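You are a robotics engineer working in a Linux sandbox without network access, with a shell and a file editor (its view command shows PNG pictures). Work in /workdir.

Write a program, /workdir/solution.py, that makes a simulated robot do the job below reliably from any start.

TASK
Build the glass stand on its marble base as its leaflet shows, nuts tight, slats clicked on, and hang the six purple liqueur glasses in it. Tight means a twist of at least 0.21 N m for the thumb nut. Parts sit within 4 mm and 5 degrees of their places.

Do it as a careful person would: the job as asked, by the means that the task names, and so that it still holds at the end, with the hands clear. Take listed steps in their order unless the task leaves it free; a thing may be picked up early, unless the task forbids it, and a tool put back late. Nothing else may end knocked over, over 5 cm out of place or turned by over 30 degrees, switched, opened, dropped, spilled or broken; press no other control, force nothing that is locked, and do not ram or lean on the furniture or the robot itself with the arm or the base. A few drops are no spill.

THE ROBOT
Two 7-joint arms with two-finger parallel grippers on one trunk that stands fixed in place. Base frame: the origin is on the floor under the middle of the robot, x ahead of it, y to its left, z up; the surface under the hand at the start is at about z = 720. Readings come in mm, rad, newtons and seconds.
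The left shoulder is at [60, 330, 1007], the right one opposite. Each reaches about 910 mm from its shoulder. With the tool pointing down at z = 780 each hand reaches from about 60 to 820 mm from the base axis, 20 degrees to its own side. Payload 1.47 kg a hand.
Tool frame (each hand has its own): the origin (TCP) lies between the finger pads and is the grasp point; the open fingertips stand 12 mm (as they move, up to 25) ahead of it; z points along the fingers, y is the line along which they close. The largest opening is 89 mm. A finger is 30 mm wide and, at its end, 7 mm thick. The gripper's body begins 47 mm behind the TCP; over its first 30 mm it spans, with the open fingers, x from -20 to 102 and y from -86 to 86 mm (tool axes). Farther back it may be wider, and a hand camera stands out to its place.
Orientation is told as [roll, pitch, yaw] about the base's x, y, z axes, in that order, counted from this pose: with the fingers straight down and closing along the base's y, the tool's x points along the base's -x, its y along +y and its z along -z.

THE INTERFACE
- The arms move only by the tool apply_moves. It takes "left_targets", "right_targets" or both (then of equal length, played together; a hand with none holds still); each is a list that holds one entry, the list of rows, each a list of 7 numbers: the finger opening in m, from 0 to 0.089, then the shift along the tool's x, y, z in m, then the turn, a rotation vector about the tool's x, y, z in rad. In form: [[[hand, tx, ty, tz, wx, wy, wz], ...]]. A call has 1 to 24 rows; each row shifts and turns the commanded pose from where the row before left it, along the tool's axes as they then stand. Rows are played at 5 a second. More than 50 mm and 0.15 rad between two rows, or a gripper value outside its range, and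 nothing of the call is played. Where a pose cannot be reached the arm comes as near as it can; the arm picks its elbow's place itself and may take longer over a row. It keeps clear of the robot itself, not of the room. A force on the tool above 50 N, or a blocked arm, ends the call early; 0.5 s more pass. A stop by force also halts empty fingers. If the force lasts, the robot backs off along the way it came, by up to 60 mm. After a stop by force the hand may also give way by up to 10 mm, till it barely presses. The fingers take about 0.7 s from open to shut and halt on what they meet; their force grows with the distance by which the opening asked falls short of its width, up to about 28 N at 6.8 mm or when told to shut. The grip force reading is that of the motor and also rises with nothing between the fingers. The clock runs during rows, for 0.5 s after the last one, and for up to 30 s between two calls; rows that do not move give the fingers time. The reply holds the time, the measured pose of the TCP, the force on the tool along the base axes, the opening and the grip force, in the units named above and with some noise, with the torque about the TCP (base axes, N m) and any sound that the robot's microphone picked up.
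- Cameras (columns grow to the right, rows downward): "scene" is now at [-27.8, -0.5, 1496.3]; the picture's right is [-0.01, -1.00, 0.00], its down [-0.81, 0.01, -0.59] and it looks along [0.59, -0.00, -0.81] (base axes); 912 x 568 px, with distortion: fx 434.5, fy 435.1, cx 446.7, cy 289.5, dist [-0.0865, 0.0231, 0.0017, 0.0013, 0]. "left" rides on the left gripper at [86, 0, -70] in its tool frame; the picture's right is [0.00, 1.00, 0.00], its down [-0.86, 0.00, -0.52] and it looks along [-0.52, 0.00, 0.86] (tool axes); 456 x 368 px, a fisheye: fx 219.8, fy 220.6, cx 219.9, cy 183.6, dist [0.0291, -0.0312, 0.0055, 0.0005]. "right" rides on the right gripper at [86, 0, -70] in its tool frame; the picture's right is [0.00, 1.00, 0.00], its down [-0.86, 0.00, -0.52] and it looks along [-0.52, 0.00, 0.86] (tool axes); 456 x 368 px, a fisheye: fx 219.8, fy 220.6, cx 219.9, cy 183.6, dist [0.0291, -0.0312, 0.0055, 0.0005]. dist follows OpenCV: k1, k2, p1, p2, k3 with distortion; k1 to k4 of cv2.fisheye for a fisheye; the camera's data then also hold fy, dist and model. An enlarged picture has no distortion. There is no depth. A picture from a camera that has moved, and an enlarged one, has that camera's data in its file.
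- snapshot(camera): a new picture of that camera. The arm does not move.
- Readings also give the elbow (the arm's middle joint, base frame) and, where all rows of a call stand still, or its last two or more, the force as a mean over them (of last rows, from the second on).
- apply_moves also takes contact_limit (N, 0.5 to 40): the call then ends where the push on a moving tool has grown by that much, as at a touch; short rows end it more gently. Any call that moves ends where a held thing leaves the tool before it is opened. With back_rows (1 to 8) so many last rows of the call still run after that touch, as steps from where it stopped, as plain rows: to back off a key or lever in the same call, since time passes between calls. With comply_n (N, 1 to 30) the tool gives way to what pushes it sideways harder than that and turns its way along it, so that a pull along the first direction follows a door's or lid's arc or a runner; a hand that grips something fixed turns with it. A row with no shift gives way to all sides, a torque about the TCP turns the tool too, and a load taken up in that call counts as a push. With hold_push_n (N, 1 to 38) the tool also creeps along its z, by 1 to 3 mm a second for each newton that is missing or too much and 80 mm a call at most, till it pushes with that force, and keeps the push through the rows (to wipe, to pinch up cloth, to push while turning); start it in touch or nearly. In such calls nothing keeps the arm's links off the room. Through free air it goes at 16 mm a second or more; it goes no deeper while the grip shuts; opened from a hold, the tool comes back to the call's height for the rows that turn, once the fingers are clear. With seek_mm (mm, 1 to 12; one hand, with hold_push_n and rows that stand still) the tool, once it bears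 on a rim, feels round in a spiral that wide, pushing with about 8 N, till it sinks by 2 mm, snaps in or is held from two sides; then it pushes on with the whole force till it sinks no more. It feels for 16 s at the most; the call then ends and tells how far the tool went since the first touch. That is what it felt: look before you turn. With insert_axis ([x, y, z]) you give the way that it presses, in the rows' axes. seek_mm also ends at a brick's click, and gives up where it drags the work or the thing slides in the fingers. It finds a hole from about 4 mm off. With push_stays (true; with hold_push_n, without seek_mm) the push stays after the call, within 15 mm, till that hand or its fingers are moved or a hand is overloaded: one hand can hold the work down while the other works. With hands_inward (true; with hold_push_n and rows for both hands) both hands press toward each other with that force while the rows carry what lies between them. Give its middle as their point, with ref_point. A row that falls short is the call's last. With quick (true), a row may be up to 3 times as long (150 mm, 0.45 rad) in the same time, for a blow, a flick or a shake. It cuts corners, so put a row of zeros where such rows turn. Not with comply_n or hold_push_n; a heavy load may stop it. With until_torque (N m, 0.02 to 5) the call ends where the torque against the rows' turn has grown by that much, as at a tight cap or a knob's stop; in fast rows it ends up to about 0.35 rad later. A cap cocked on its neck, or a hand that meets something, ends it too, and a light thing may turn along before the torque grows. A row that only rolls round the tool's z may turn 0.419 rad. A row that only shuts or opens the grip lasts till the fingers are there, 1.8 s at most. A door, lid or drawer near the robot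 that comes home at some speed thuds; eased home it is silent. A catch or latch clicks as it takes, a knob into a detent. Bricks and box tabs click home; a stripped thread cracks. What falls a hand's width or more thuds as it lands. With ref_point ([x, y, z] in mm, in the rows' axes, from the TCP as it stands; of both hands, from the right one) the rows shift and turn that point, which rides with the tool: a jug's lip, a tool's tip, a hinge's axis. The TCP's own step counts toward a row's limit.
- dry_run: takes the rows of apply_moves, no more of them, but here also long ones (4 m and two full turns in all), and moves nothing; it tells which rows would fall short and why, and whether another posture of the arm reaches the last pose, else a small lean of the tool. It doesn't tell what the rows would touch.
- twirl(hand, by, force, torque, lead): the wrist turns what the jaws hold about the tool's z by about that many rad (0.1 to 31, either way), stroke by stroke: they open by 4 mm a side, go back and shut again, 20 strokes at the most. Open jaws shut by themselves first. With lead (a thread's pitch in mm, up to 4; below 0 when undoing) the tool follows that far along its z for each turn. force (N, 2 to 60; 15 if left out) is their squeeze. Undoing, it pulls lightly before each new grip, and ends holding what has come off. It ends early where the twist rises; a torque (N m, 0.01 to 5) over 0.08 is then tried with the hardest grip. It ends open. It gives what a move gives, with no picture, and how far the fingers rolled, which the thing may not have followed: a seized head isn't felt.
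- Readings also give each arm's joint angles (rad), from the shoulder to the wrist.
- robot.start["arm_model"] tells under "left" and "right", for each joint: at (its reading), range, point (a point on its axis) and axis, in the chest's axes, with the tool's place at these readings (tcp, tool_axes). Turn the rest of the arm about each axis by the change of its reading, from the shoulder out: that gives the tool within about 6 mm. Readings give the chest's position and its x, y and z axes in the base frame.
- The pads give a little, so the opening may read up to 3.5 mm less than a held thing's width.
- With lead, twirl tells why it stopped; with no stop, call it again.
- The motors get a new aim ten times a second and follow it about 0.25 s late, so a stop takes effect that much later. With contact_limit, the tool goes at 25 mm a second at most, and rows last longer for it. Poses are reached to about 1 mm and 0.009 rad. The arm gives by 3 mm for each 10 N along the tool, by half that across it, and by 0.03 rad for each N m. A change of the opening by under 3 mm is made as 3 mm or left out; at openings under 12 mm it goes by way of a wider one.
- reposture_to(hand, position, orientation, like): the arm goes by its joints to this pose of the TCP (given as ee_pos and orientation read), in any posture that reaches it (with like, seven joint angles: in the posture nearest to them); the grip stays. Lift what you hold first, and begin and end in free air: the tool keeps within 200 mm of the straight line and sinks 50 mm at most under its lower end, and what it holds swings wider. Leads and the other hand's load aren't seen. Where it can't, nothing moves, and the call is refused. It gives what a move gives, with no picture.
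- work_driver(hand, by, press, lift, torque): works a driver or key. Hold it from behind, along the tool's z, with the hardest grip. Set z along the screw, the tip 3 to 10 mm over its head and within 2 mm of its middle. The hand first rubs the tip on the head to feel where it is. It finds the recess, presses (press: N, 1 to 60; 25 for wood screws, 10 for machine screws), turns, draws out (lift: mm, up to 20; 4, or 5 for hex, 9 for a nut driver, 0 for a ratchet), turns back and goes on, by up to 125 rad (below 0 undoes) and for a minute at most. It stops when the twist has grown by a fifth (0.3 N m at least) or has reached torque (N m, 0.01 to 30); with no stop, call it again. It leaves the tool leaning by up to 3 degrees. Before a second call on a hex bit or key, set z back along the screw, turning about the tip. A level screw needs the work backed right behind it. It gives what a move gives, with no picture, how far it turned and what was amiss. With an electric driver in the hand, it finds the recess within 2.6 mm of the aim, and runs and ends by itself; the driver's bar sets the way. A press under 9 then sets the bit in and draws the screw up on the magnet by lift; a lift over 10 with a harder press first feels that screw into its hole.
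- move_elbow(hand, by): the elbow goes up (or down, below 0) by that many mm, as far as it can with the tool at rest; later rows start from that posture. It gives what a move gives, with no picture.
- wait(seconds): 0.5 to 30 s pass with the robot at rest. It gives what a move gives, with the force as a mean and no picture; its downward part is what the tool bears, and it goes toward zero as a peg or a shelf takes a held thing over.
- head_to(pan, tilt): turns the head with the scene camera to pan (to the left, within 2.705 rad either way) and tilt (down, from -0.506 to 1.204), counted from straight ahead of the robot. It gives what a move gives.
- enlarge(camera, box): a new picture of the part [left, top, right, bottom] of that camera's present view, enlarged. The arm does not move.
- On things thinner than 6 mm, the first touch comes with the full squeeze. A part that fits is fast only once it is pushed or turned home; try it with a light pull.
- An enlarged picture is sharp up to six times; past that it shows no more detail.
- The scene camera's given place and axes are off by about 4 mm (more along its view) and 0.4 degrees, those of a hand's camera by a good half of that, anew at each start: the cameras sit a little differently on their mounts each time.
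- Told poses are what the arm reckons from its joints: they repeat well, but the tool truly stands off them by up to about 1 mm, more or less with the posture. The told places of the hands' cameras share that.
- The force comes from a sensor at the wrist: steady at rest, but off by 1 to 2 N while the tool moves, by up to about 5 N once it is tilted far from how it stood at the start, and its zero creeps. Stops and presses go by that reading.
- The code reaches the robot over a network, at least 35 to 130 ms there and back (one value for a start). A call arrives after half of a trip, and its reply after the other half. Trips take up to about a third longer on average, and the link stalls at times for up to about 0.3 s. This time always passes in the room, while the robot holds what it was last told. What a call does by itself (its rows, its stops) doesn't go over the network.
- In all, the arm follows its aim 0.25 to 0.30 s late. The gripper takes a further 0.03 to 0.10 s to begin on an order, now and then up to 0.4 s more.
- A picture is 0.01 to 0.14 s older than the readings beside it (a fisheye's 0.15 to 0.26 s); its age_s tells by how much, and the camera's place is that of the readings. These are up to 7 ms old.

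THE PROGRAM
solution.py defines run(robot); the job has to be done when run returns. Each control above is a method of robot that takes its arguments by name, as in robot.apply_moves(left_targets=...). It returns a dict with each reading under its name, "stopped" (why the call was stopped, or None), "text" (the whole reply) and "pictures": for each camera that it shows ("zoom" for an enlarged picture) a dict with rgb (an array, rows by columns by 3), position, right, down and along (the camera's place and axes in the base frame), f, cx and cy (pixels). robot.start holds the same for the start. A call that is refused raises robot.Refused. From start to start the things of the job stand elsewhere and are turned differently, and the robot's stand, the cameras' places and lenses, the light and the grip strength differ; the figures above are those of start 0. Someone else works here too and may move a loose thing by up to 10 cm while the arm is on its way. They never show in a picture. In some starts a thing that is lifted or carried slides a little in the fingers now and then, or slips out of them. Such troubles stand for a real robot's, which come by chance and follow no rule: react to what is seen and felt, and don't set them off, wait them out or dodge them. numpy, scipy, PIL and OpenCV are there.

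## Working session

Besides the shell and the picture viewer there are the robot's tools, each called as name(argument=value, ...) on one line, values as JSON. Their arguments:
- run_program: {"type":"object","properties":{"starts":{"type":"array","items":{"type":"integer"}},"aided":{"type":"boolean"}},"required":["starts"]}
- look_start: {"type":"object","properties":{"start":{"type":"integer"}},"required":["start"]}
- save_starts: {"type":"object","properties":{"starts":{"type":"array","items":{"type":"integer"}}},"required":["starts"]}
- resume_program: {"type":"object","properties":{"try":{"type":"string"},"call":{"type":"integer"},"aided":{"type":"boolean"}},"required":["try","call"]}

Start 0 reads:
time_s: 0.0
left_ee_pos: [451.5, 101.6, 1041.9]
left_orientation: [0.002, 0.0, 0.0]
left_ft_force: [0.0, 0.0, 0.0]
left_wrist_torque: [0.0, 0.0, 0.0]
left_grip_width: 88.9
left_grasp_force: 0.1
left_joint angles: [0.51, -0.089, 0.019, 1.923, 0.0, 1.306, -2.615]
left_elbow: [81.9, 316.1, 1303.0]
right_ee_pos: [437.0, -294.3, 1050.3]
right_orientation: [-0.004, 0.002, 0.004]
right_ft_force: [0.0, 0.0, 0.0]
right_wrist_torque: [0.0, 0.0, 0.0]
right_grip_width: 88.9
right_grasp_force: 0.0
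right_joint angles: [1.098, -0.529, -0.789, 2.126, -0.374, 1.419, -2.704]
right_elbow: [41.2, -449.9, 1279.0]
chest position: [-0.2, 0.0, 1006.9]
chest axes: [[1.0, 0.0004, 0.0], [-0.0004, 1.0, 0.0], [0.0, 0.0, 1.0]]
head pan, tilt: [-0.007, 0.935]
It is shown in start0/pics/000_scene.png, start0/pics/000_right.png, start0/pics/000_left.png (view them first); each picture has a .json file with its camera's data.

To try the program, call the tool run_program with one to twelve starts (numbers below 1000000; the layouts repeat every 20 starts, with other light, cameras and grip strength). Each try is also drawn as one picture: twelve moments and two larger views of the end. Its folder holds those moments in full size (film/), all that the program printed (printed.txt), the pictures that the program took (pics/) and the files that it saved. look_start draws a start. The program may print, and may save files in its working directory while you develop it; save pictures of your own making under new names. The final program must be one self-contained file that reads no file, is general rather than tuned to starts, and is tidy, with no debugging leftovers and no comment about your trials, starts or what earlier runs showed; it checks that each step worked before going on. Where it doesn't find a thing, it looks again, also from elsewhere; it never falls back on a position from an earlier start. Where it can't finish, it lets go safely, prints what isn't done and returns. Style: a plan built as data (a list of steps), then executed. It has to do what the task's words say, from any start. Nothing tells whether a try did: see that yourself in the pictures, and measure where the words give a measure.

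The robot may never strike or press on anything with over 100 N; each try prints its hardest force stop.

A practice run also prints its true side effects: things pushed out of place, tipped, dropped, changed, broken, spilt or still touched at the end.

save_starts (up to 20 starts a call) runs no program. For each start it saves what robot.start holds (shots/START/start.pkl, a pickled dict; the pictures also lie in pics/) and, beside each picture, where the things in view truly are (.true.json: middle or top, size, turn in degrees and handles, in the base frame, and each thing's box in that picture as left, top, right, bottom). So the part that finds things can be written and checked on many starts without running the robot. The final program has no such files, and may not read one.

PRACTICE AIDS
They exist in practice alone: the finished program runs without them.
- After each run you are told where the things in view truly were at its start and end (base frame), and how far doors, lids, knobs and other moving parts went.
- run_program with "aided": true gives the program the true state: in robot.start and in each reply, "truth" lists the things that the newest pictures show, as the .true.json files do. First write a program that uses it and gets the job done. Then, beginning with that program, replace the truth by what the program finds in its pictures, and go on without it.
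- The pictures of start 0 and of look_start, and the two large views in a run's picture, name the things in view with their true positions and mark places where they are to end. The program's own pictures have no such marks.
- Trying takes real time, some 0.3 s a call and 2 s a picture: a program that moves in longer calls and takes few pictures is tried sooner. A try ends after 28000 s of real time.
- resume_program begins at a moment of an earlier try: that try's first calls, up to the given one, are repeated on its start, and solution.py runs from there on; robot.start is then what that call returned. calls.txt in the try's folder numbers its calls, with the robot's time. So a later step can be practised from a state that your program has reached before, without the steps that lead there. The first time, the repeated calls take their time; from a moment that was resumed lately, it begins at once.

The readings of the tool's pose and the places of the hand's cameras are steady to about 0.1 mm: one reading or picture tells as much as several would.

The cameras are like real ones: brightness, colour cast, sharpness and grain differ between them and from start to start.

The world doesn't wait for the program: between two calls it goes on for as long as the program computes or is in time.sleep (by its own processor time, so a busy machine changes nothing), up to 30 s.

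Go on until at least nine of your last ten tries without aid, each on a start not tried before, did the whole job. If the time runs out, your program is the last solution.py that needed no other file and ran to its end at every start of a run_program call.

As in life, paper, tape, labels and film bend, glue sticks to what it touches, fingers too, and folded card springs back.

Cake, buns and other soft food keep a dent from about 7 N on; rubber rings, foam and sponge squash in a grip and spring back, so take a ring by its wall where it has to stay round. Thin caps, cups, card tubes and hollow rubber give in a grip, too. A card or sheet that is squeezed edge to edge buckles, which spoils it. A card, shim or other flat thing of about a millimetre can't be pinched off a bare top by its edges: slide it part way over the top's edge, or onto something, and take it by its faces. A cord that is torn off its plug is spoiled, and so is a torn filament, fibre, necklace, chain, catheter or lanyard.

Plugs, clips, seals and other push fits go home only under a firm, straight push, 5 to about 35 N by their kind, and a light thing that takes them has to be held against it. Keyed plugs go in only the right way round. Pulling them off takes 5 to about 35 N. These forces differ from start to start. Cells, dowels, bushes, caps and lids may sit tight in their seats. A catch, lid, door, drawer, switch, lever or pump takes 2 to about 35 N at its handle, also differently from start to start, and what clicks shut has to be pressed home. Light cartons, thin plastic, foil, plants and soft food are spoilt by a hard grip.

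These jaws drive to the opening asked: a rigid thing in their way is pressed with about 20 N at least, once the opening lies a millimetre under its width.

```bash
cd /workdir; ls -laR . | head -50; cat start0/pics/*.json | head -200
```

```text
.:
total 16
drwxr-xr-x  4 agent agent 4096 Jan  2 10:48 .
drwxr-xr-x 22 root  root  4096 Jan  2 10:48 ..
drwxr-xr-x  2 agent agent 4096 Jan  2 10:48 pics
drwxr-xr-x  3 agent agent 4096 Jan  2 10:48 start0

./pics:
total 8
drwxr-xr-x 2 agent agent 4096 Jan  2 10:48 .
drwxr-xr-x 4 agent agent 4096 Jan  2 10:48 ..

./start0:
total 12
drwxr-xr-x 3 agent agent 4096 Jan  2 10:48 .
drwxr-xr-x 4 agent agent 4096 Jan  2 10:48 ..
drwxr-xr-x 2 agent agent 4096 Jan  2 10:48 pics

./start0/pics:
total 1248
drwxr-xr-x 2 agent agent   4096 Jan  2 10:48 .
drwxr-xr-x 3 agent agent   4096 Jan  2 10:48 ..
-rw-r--r-- 1 agent agent    269 Jan  1  1970 000_left.json
-rw-r--r-- 1 agent agent 249559 Jan  1  1970 000_left.png
-rw-r--r-- 1 agent agent    272 Jan  1  1970 000_right.json
-rw-r--r-- 1 agent agent 221435 Jan  1  1970 000_right.png
-rw-r--r-- 1 agent agent    271 Jan  1  1970 000_scene.json
-rw-r--r-- 1 agent agent 781347 Jan  1  1970 000_scene.png
{"position": [365.9, 101.2, 1111.5], "right": [-0.0008, 1.0, 0.0011], "down": [0.8555, 0.0002, 0.5178], "along": [0.5178, 0.0014, -0.8555], "f": 219.8, "cx": 219.9, "cy": 183.6, "fy": 220.6, "dist": [0.0291, -0.0312, 0.0055, 0.0005], "model": "fisheye", "age_s": 0.214}{"position": [350.1, -295.0, 1121.3], "right": [-0.0042, 1.0, -0.0032], "down": [0.8562, 0.0052, 0.5167], "along": [0.5168, -0.0006, -0.8562], "f": 219.8, "cx": 219.9, "cy": 183.6, "fy": 220.6, "dist": [0.0291, -0.0312, 0.0055, 0.0005], "model": "fisheye", "age_s": 0.164}{"position": [-27.8, -0.5, 1496.3], "right": [-0.0072, -1.0, 0.0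], "down": [-0.8052, 0.0058, -0.5929], "along": [0.5929, -0.0043, -0.8053], "f": 434.5, "cx": 446.7, "cy": 289.5, "fy": 435.1, "dist": [-0.0865, 0.0231, 0.0017, 0.0013, 0], "model": "radial", "age_s": 0.041}
```

View /workdir/start0/pics/000_scene.png

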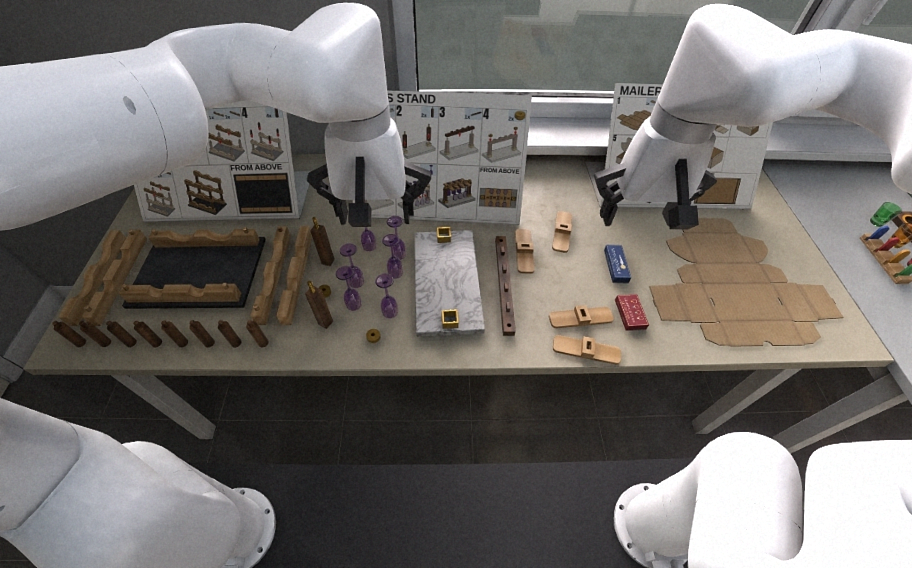

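View /workdir/start0/pics/000_right.png

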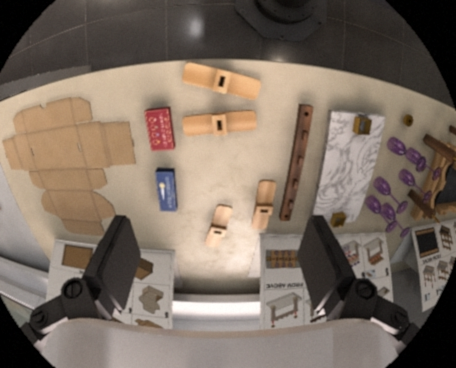

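View /workdir/start0/pics/000_left.png

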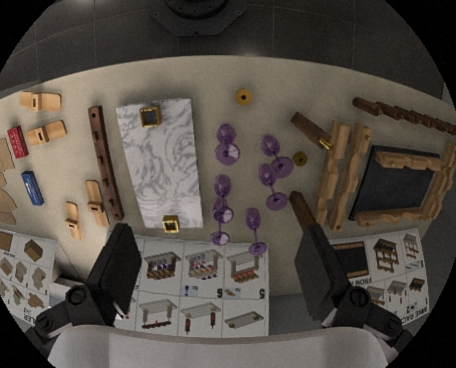

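look_start(start=0)

```text
time_s: 0.0
left_ee_pos: [451.5, 101.6, 1041.9]
left_orientation: [0.002, 0.0, 0.0]
left_ft_force: [0.0, 0.0, 0.0]
left_wrist_torque: [0.0, 0.0, 0.0]
left_grip_width: 88.9
left_grasp_force: 0.1
left_joint angles: [0.51, -0.089, 0.019, 1.923, 0.0, 1.306, -2.615]
left_elbow: [81.9, 316.1, 1303.0]
right_ee_pos: [437.0, -294.3, 1050.3]
right_orientation: [-0.004, 0.002, 0.004]
right_ft_force: [0.0, 0.0, 0.0]
right_wrist_torque: [0.0, 0.0, 0.0]
right_grip_width: 88.9
right_grasp_force: 0.0
right_joint angles: [1.098, -0.529, -0.789, 2.126, -0.374, 1.419, -2.704]
right_elbow: [41.2, -449.9, 1279.0]
chest position: [-0.2, 0.0, 1006.9]
chest axes: [[1.0, 0.0004, 0.0], [-0.0004, 1.0, 0.0], [0.0, 0.0, 1.0]]
head pan, tilt: [-0.007, 0.935]
pictures: runs/001_start0/pics/000_scene.png, runs/001_start0/pics/000_right.png, runs/001_start0/pics/000_left.png
```

save_starts(starts=[0,1,2,3,4,5,6,7,8,9,10,11,12,13,14,15,16,17,18,19])

```text
shots/0: start.pkl, 
shots/1: start.pkl, 
shots/2: start.pkl, 
shots/3: start.pkl, 
shots/4: start.pkl, 
shots/5: start.pkl, 
shots/6: start.pkl, 
shots/7: start.pkl, 
shots/8: start.pkl, 
shots/9: start.pkl, 
shots/10: start.pkl, 
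shots/11: start.pkl, 
shots/12: start.pkl, 
shots/13: start.pkl, 
shots/14: start.pkl, 
shots/15: start.pkl, 
shots/16: start.pkl, 
shots/17: start.pkl, 
shots/18: start.pkl, 
shots/19: start.pkl, 
```

```bash
cd /workdir; ls; nproc; free -g; python3 -c "import numpy, scipy, cv2, PIL; print(numpy.__version__, scipy.__version__, cv2.__version__, PIL.__version__)"; python3 --version; pip list 2>/dev/null | head -50
```

```text
pics
runs
shots
start0
2
               total        used        free      shared  buff/cache   available
Mem:               3           0           3           0           0           3
Swap:              0           0           0
2.3.5 1.16.1 4.12.0 12.3.0
Python 3.13.15
```

```bash
cd /workdir; ls -R shots/0 runs; cat shots/0/pics/*scene.true.json | python3 -c "
import json,sys
d=json.load(sys.stdin)
print(type(d))
for t in (d if isinstance(d,list) else d.get('things',d)): print(json.dumps(t))
"
```

```text
runs:
001_start0

runs/001_start0:
pics

runs/001_start0/pics:
000_left.json
000_left.png
000_right.json
000_right.png
000_scene.json
000_scene.png

shots/0:
pics
start.pkl

shots/0/pics:
000_left.json
000_left.png
000_right.json
000_right.png
000_scene.json
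000_scene.pngcat: 'shots/0/pics/*scene.true.json': No such file or directory
Traceback (most recent call last):
  File "<string>", line 3, in <module>
    d=json.load(sys.stdin)
json.decoder.JSONDecodeError: Expecting value: line 1 column 1 (char 0)
```

View /workdir/runs/001_start0/pics/000_scene.png

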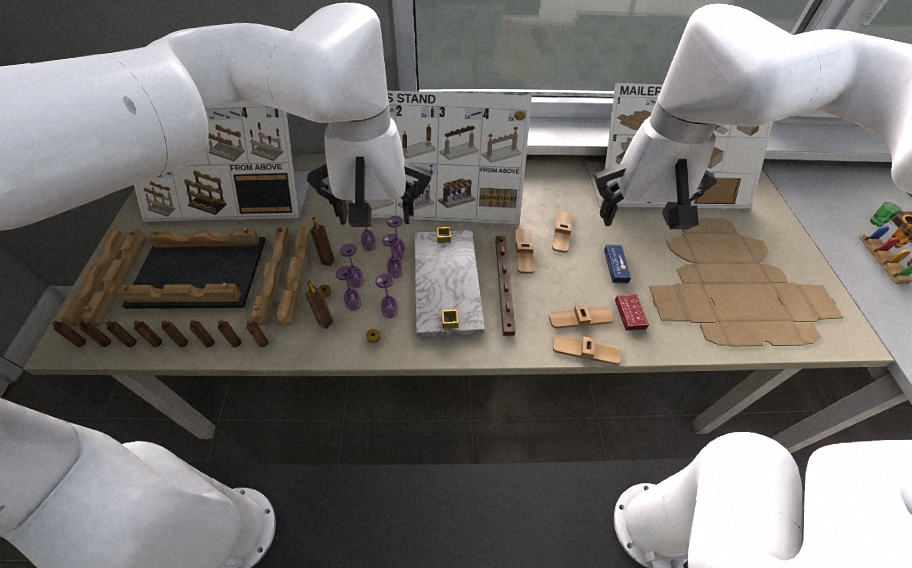

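```bash
cd /workdir; find shots -name '*true*' | head; python3 -c "
import pickle
d=pickle.load(open('shots/0/start.pkl','rb'))
for k,v in d.items():
    if k=='pictures':
        for c,p in v.items(): print(c,{kk:(vv.shape if kk=='rgb' else vv) for kk,vv in p.items()})
    else: print(k,':',v)
"
```

```text
stopped : None
text : time_s: 0.0
left_ee_pos: [451.5, 101.6, 1041.9]
left_orientation: [0.002, 0.0, 0.0]
left_ft_force: [0.0, 0.0, 0.0]
left_wrist_torque: [0.0, 0.0, 0.0]
left_grip_width: 88.9
left_grasp_force: 0.1
left_joint angles: [0.51, -0.089, 0.019, 1.923, 0.0, 1.306, -2.615]
left_elbow: [81.9, 316.1, 1303.0]
right_ee_pos: [437.0, -294.3, 1050.3]
right_orientation: [-0.004, 0.002, 0.004]
right_ft_force: [0.0, 0.0, 0.0]
right_wrist_torque: [0.0, 0.0, 0.0]
right_grip_width: 88.9
right_grasp_force: 0.0
right_joint angles: [1.098, -0.529, -0.789, 2.126, -0.374, 1.419, -2.704]
right_elbow: [41.2, -449.9, 1279.0]
chest position: [-0.2, 0.0, 1006.9]
chest axes: [[1.0, 0.0004, 0.0], [-0.0004, 1.0, 0.0], [0.0, 0.0, 1.0]]
head pan, tilt: [-0.007, 0.935]
time_s : 0.0
left_ee_pos : [451.5, 101.6, 1041.9]
left_orientation : [0.002, 0.0, 0.0]
left_ft_force : [0.0, 0.0, 0.0]
left_wrist_torque : [0.0, 0.0, 0.0]
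left_grip_width : 88.9
left_grasp_force : 0.1
left_joint angles : [0.51, -0.089, 0.019, 1.923, 0.0, 1.306, -2.615]
left_elbow : [81.9, 316.1, 1303.0]
right_ee_pos : [437.0, -294.3, 1050.3]
right_orientation : [-0.004, 0.002, 0.004]
right_ft_force : [0.0, 0.0, 0.0]
right_wrist_torque : [0.0, 0.0, 0.0]
right_grip_width : 88.9
right_grasp_force : 0.0
right_joint angles : [1.098, -0.529, -0.789, 2.126, -0.374, 1.419, -2.704]
right_elbow : [41.2, -449.9, 1279.0]
chest position : [-0.2, 0.0, 1006.9]
chest axes : [[1.0, 0.0004, 0.0], [-0.0004, 1.0, 0.0], [0.0, 0.0, 1.0]]
head pan, tilt : [-0.007, 0.935]
scene {'position': array([-2.7800e+01, -5.0000e-01,  1.4963e+03]), 'right': array([-0.0072, -1.    ,  0.    ]), 'down': array([-0.8052,  0.0058, -0.5929]), 'along': array([ 0.5929, -0.0043, -0.8053]), 'f': 434.5, 'cx': 446.7, 'cy': 289.5, 'fy': 435.1, 'dist': array([-0.0865,  0.0231,  0.0017,  0.0013,  0.    ]), 'model': 'radial', 'age_s': 0.041, 'rgb': (568, 912, 3)}
right {'position': array([ 350.1, -295. , 1121.3]), 'right': array([-0.0042,  1.    , -0.0032]), 'down': array([0.8562, 0.0052, 0.5167]), 'along': array([ 5.168e-01, -6.000e-04, -8.562e-01]), 'f': 219.8, 'cx': 219.9, 'cy': 183.6, 'fy': 220.6, 'dist': array([ 0.0291, -0.0312,  0.0055,  0.0005]), 'model': 'fisheye', 'age_s': 0.164, 'rgb': (368, 456, 3)}
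left {'position': array([ 365.9,  101.2, 1111.5]), 'right': array([-8.0e-04,  1.0e+00,  1.1e-03]), 'down': array([8.555e-01, 2.000e-04, 5.178e-01]), 'along': array([ 0.5178,  0.0014, -0.8555]), 'f': 219.8, 'cx': 219.9, 'cy': 183.6, 'fy': 220.6, 'dist': array([ 0.0291, -0.0312,  0.0055,  0.0005]), 'model': 'fisheye', 'age_s': 0.214, 'rgb': (368, 456, 3)}
arm_model : {'left': {'at': [0.50946, -0.08831, 0.01833, 1.92388, 0.0007, 1.3062, -2.61415], 'range': [[-3.05433, 3.05433], [-2.02458, 2.05949], [-3.05433, 3.05433], [-0.05236, 3.15905], [-3.05433, 3.05433], [-1.65806, 3.10669], [-3.05433, 3.05433]], 'point': [[60.0, 330.0, 0.0], [60.0, 330.0, 0.0], [37.4, 342.6, 291.9], [82.6, 316.3, 296.5], [385.7, 139.6, 281.7], [385.7, 139.6, 281.7], [451.4, 101.4, 184.7]], 'axis': [[0.0, 0.0, -1.0], [0.4877, 0.873, 0.0], [0.0771, -0.0431, -0.9961], [0.5036, 0.8639, 0.0016], [-0.834, 0.4857, 0.2616], [0.5035, 0.864, 0.001], [-0.0005, -0.0009, 1.0]], 'slides': [False, False, False, False, False, False, False], 'tcp': [451.5, 101.5, 34.9], 'tool_axes': [[-1.0, 0.0001, -0.0005], [0.0001, 1.0, 0.0009], [0.0005, 0.0009, -1.0]]}, 'right': {'at': [1.09711, -0.52814, -0.78871, 2.12651, -0.37298, 1.41843, -2.70299], 'range': [[-3.05433, 3.05433], [-2.02458, 2.05949], [-3.05433, 3.05433], [-0.05236, 3.15905], [-3.05433, 3.05433], [-1.65806, 3.10669], [-3.05433, 3.05433]], 'point': [[60.0, -330.0, 0.0], [60.0, -330.0, 0.0], [-7.3, -461.4, 253.1], [40.4, -449.9, 271.7], [368.4, -326.0, 290.4], [368.4, -326.0, 290.4], [437.0, -293.9, 193.2]], 'axis': [[0.0, 0.0, 1.0], [-0.8899, 0.4561, 0.0], [-0.2298, -0.4485, 0.8637], [-0.3477, 0.8668, 0.3575], [0.8934, 0.422, -0.154], [-0.4274, 0.904, -0.0027], [-0.0009, -0.0034, -1.0]], 'slides': [False, False, False, False, False, False, False], 'tcp': [436.9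, -294.4, 43.4], 'tool_axes': [[-1.0, -0.003, 0.0009], [-0.003, 1.0, -0.0034], [-0.0009, -0.0034, -1.0]]}}
```

```bash
cd /workdir; mkdir -p dev view; python3 -c "
from PIL import Image
for g in range(5):
    W=Image.new('RGB',(1824,1136))
    for i in range(4):
        im=Image.open(f'shots/{g*4+i}/pics/000_scene.png')
        W.paste(im,((i%2)*912,(i//2)*568))
    W.save(f'view/starts{g}.png')
"
```

```text
(no output)
```

View /workdir/view/starts0.png

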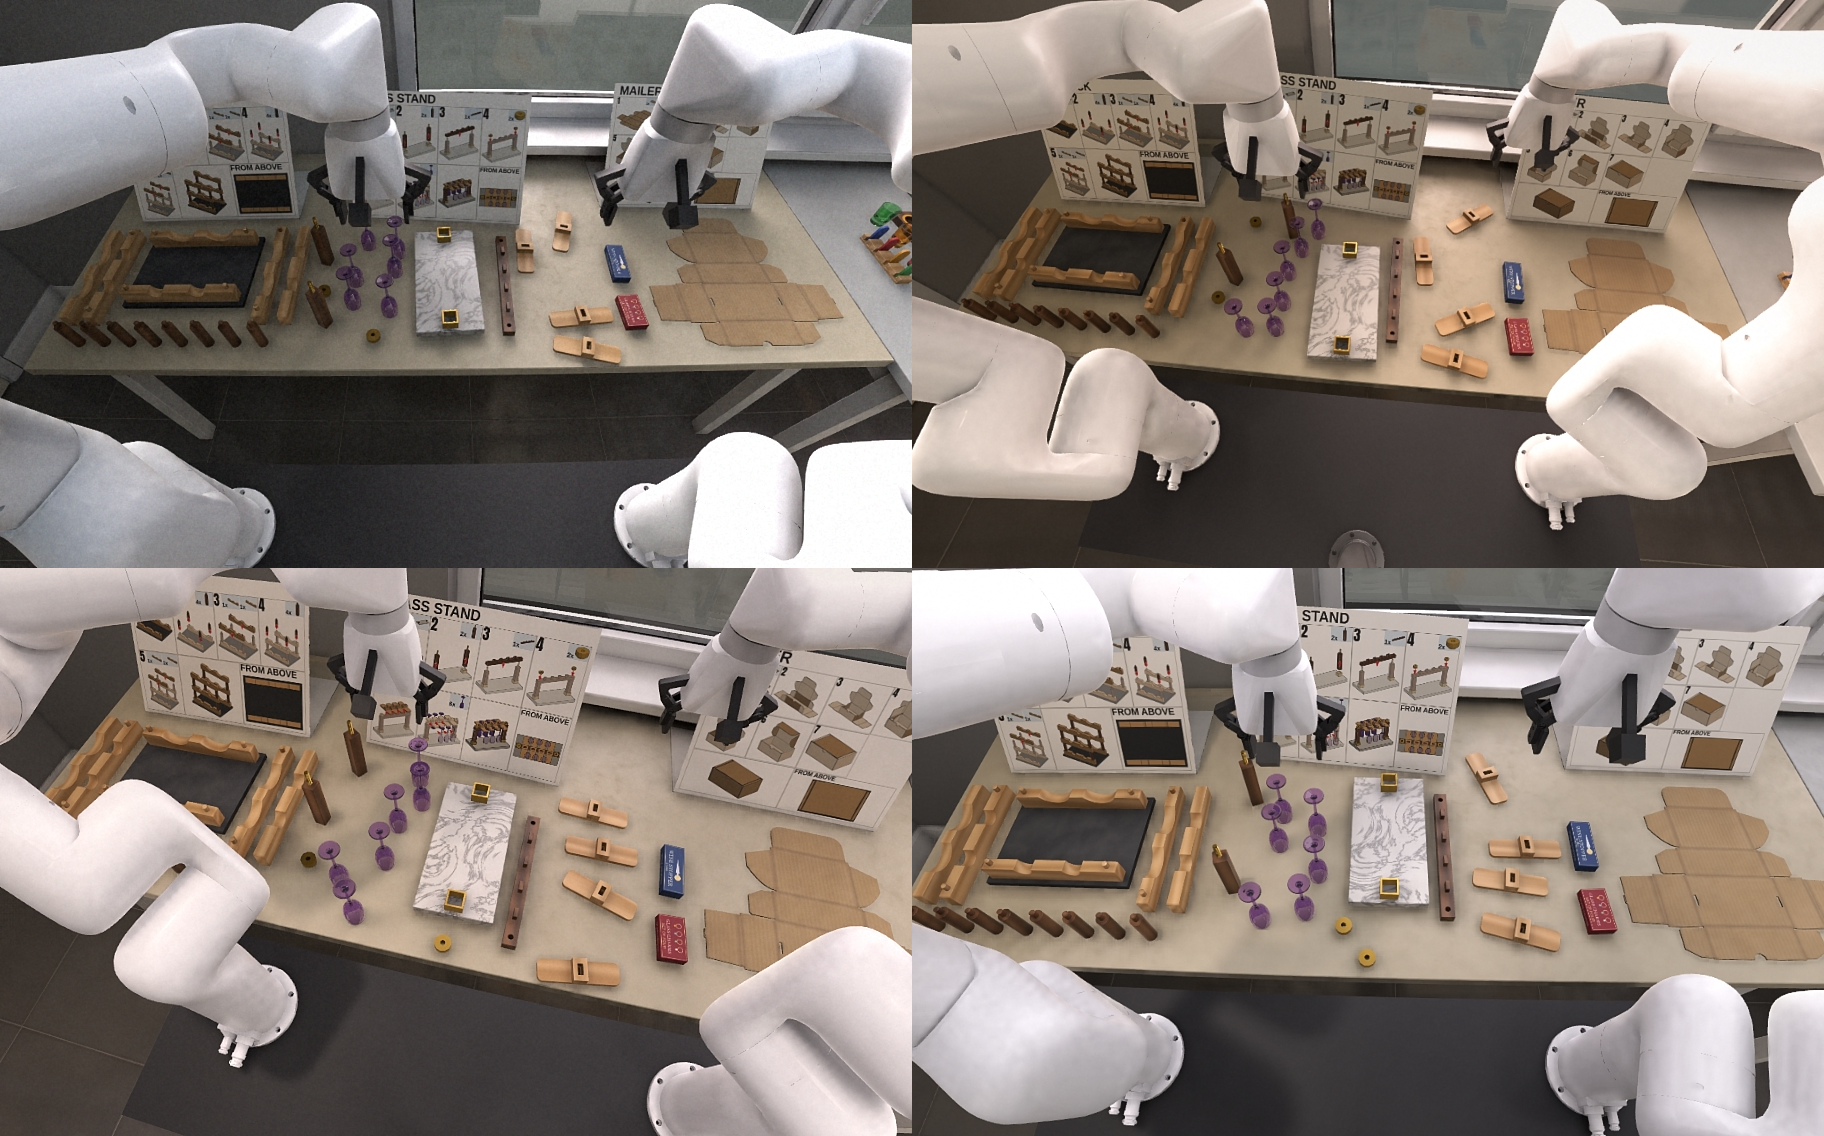

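View /workdir/view/starts1.png

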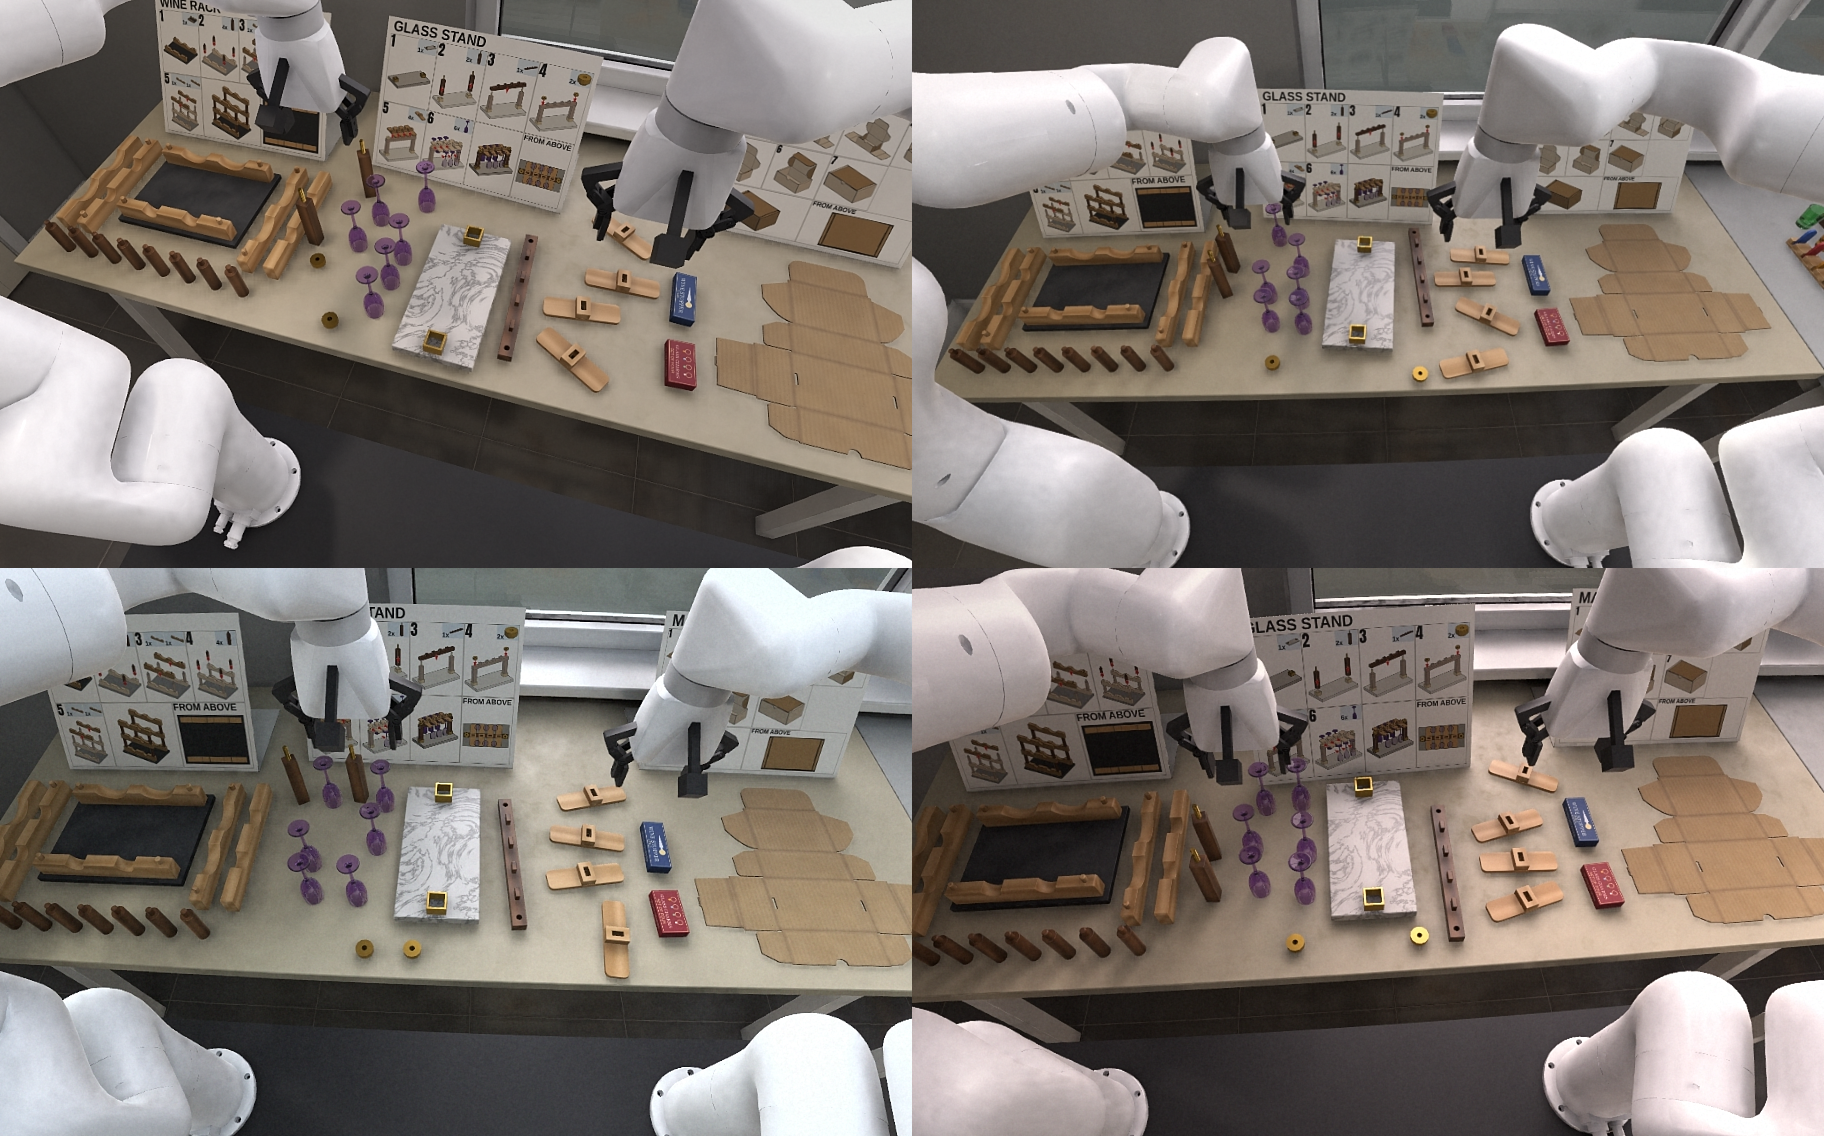

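```bash
cd /workdir; cat > solution.py <<'EOF'
import numpy as np, json
def run(robot):
    print([k for k in robot.start])
    print(json.dumps(robot.start.get('truth'), default=str, indent=0)[:6000])
    print([a for a in dir(robot) if not a.startswith('_')])
    for box in ([385,10,605,220],[390,30,500,110],[490,45,600,135],[378,100,470,180],[455,115,575,210],
                [385,215,545,375],[290,130,440,330],[530,260,670,400],[440,215,500,255],[410,320,470,360],[495,225,555,300],[490,295,540,365],[540,285,625,335],[300,245,345,275],[340,130,385,205]):
        r=robot.enlarge(camera='scene',box=box)
        p=r['pictures']['zoom']
        print(box,{k:(v.shape if k=='rgb' else v) for k,v in p.items()})
    print(r['text'])
    print(r.keys())
EOF
```

```text
(no output)
```

run_program(starts=[4], aided=true)

```text
start 4: the program ran to its end; ended at 2 s after 15 calls; force stops 0; side effects: none; picture: runs/003_start4/film.png
truly, at the start (base frame, mm): 
truly, at the end (base frame, mm): 
 'along': array([ 0.5397,  0.1524, -0.8279]), 'f': 1443.9, 'cx': 690.1, 'cy': 456.8, 'age_s': 0.046, 'rgb': (572, 912, 3)}
[530, 260, 670, 400] {'position': array([ -32.9,   19.5, 1493.5]), 'right': array([ 0.2717, -0.9624,  0.    ]), 'down': array([-0.7968, -0.2249, -0.5608]), 'along': array([ 0.5397,  0.1524, -0.8279]), 'f': 2061.4, 'cx': -168.1, 'cy': 120.9, 'age_s': 0.033, 'rgb': (572, 912, 3)}
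[440, 215, 500, 255] {'position': array([ -32.9,   19.5, 1493.5]), 'right': array([ 0.2717, -0.9624,  0.    ]), 'down': array([-0.7968, -0.2249, -0.5608]), 'along': array([ 0.5397,  0.1524, -0.8279]), 'f': 7306.0, 'cx': 123.3, 'cy': 1062.2, 'age_s': 0.053, 'rgb': (572, 912, 3)}
[410, 320, 470, 360] {'position': array([ -32.9,   19.5, 1493.5]), 'right': array([ 0.2717, -0.9624,  0.    ]), 'down': array([-0.7968, -0.2249, -0.5608]), 'along': array([ 0.5397,  0.1524, -0.8279]), 'f': 7322.2, 'cx': 552.2, 'cy': -434.8, 'age_s': 0.03, 'rgb': (572, 912, 3)}
[495, 225, 555, 300] {'position': array([ -32.9,   19.5, 1493.5]), 'right': array([ 0.2717, -0.9624,  0.    ]), 'down': array([-0.7968, -0.2249, -0.5608]), 'along': array([ 0.5397,  0.1524, -0.8279]), 'f': 3894.2, 'cx': -140.3, 'cy': 491.9, 'age_s': 0.05, 'rgb': (572, 912, 3)}
[490, 295, 540, 365] {'position': array([ -32.9,   19.5, 1493.5]), 'right': array([ 0.2717, -0.9624,  0.    ]), 'down': array([-0.7968, -0.2249, -0.5608]), 'along': array([ 0.5397,  0.1524, -0.8279]), 'f': 4180.1, 'cx': -102.0, 'cy': -45.0, 'age_s': 0.037, 'rgb': (572, 912, 3)}
[540, 285, 625, 335] {'position': array([ -32.9,   19.5, 1493.5]), 'right': array([ 0.2717, -0.9624,  0.    ]), 'down': array([-0.7968, -0.2249, -0.5608]), 'along': array([ 0.5397,  0.1524, -0.8279]), 'f': 5415.1, 'cx': -987.1, 'cy': 68.7, 'age_s': 0.024, 'rgb': (572, 912, 3)}
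[300, 245, 345, 275] {'position': array([ -32.9,   19.5, 1493.5]), 'right': array([ 0.2717, -0.9624,  0.    ]), 'down': array([-0.7968, -0.2249, -0.5608]), 'along': array([ 0.5397,  0.1524, -0.8279]), 'f': 7420.9, 'cx': 2265.1, 'cy': 716.0, 'age_s': 0.034, 'rgb': (572, 912, 3)}
[340, 130, 385, 205] {'position': array([ -32.9,   19.5, 1493.5]), 'right': array([ 0.2717, -0.9624,  0.    ]), 'down': array([-0.7968, -0.2249, -0.5608]), 'along': array([ 0.5397,  0.1524, -0.8279]), 'f': 3822.1, 'cx': 1090.0, 'cy': 1203.3, 'age_s': 0.054, 'rgb': (572, 912, 3)}
7.45 times; it has an f, cx and cy of its own
dict_keys(['stopped', 'text', '7.45 times; it has an f, cx and cy of its own', 'truth', 'pictures'])
```

```bash
cd /workdir; ls runs/003_start4 runs/003_start4/pics; head -c 1500 runs/003_start4/printed.txt; cat runs/003_start4/calls.txt | head
```

```text
runs/003_start4:
calls.txt
film
film.png
pics
printed.txt
solution.py

runs/003_start4/pics:
000_left.json
000_left.png
000_right.json
000_right.png
000_scene.json
000_scene.png
001_zoom.json
001_zoom.png
002_zoom.json
002_zoom.png
003_zoom.json
003_zoom.png
004_zoom.json
004_zoom.png
005_zoom.json
005_zoom.png
006_zoom.json
006_zoom.png
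007_zoom.json
007_zoom.png
008_zoom.json
008_zoom.png
009_zoom.json
009_zoom.png
010_zoom.json
010_zoom.png
011_zoom.json
011_zoom.png
012_zoom.json
012_zoom.png
013_zoom.json
013_zoom.png
014_zoom.json
014_zoom.png
015_zoom.json
015_zoom.png
['stopped', 'text', 'time_s', 'left_ee_pos', 'left_orientation', 'left_ft_force', 'left_wrist_torque', 'left_grip_width', 'left_grasp_force', 'left_joint angles', 'left_elbow', 'right_ee_pos', 'right_orientation', 'right_ft_force', 'right_wrist_torque', 'right_grip_width', 'right_grasp_force', 'right_joint angles', 'right_elbow', 'chest position', 'chest axes', 'head pan, tilt', 'truth', 'pictures', 'arm_model']
[]
['Refused', 'start']
[385, 10, 605, 220] {'position': array([ -32.9,   19.5, 1493.5]), 'right': array([ 0.2717, -0.9624,  0.    ]), 'down': array([-0.7968, -0.2249, -0.5608]), 'along': array([ 0.5397,  0.1524, -0.8279]), 'f': 1336.4, 'cx': 326.0, 'cy': 752.9, 'age_s': 0.039, 'rgb': (572, 912, 3)}
[390, 30, 500, 110] {'position': array([ -32.9,   19.5, 1493.5]), 'right': array([ 0.2717, -0.9624,  0.    ]), 'down': array([-0.7968, -0.2249, -0.5608]), 'along': array([ 0.5397,  0.1524, -0.8279]), 'f': 3472.5, 'cx': 469.1, 'cy': 1799.5, 'age_s': 0.036, 'rgb': (572, 912, 3)}
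[490, 45, 600, 135] {'position': array([ -32.9,   19.5, 1493.5]), 'right': array([ 0.2717, -0.9624,  0.    ]), 'down': array([-0.7968, -0.2249, -0.5608]), 'along': array([ 0.5397,  0.1524, -0.8279]), 'f': 3071.9, 'cx': -145.7, 'cy': 1504.1, 'age_s': 0.056, 'rgb': (572, 912, 3)}
[378, 100, 470, 180] {'position': array([ -32.9,   19.5, 1493.5]), 'right': array([ 0.2717, -0.9624,  0.    ]), 'down': array([-0.7968, -0.2249, -0.5608]), 'along': array([ 0.5397,  0.1524, -0.8279]), 'f': 3562.3, 'cx': 616.5,1 0.1 s enlarge
2 0.2 s enlarge
3 0.3 s enlarge
4 0.5 s enlarge
5 0.6 s enlarge
6 0.7 s enlarge
7 0.8 s enlarge
8 0.9 s enlarge
9 1.1 s enlarge
10 1.2 s enlarge
```

View /workdir/runs/003_start4/pics/001_zoom.png

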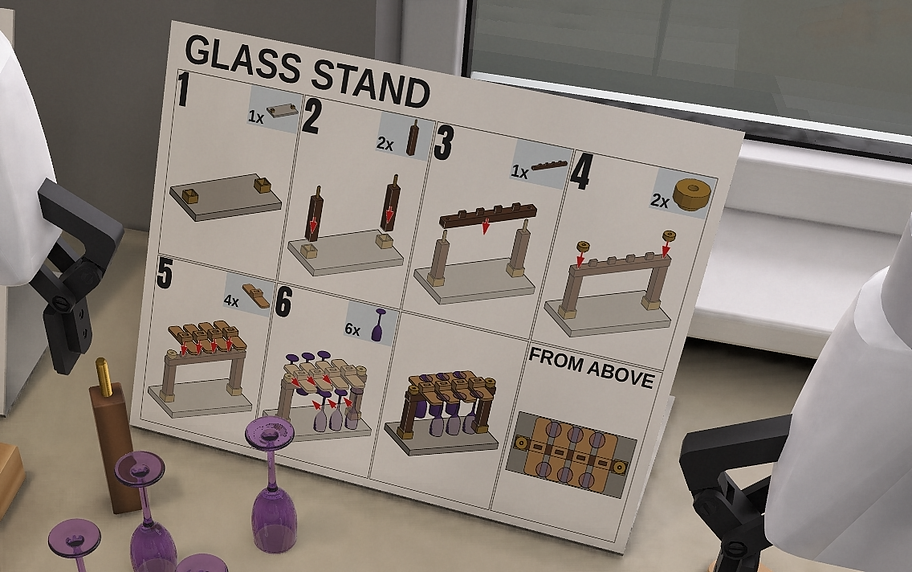

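```bash
cd /workdir; cat > dev/mont.py <<'EOF'
import sys
from PIL import Image, ImageDraw
out=sys.argv[1]; cols=int(sys.argv[2]); fs=sys.argv[3:]
scale=1
if fs[0].startswith('x'): scale=float(fs[0][1:]); fs=fs[1:]
ims=[Image.open(f).convert('RGB') for f in fs]
if scale!=1: ims=[i.resize((int(i.width*scale),int(i.height*scale)),Image.LANCZOS) for i in ims]
w=max(i.width for i in ims); h=max(i.height for i in ims)
rows=(len(ims)+cols-1)//cols
W=Image.new('RGB',(w*cols,h*rows))
for k,i in enumerate(ims):
    ImageDraw.Draw(i).text((4,4),'/'.join(fs[k].split('/')[-3::2]),fill=(255,255,0))
    W.paste(i,((k%cols)*w,(k//cols)*h))
W.save(out)
EOF
P=runs/003_start4/pics; python3 dev/mont.py view/a.png 2 $P/00[2345]_zoom.png; python3 dev/mont.py view/b.png 2 $P/00[6789]_zoom.png;  python3 dev/mont.py view/c.png 2 $P/01[012345]_zoom.png
```

```text
(no output)
```

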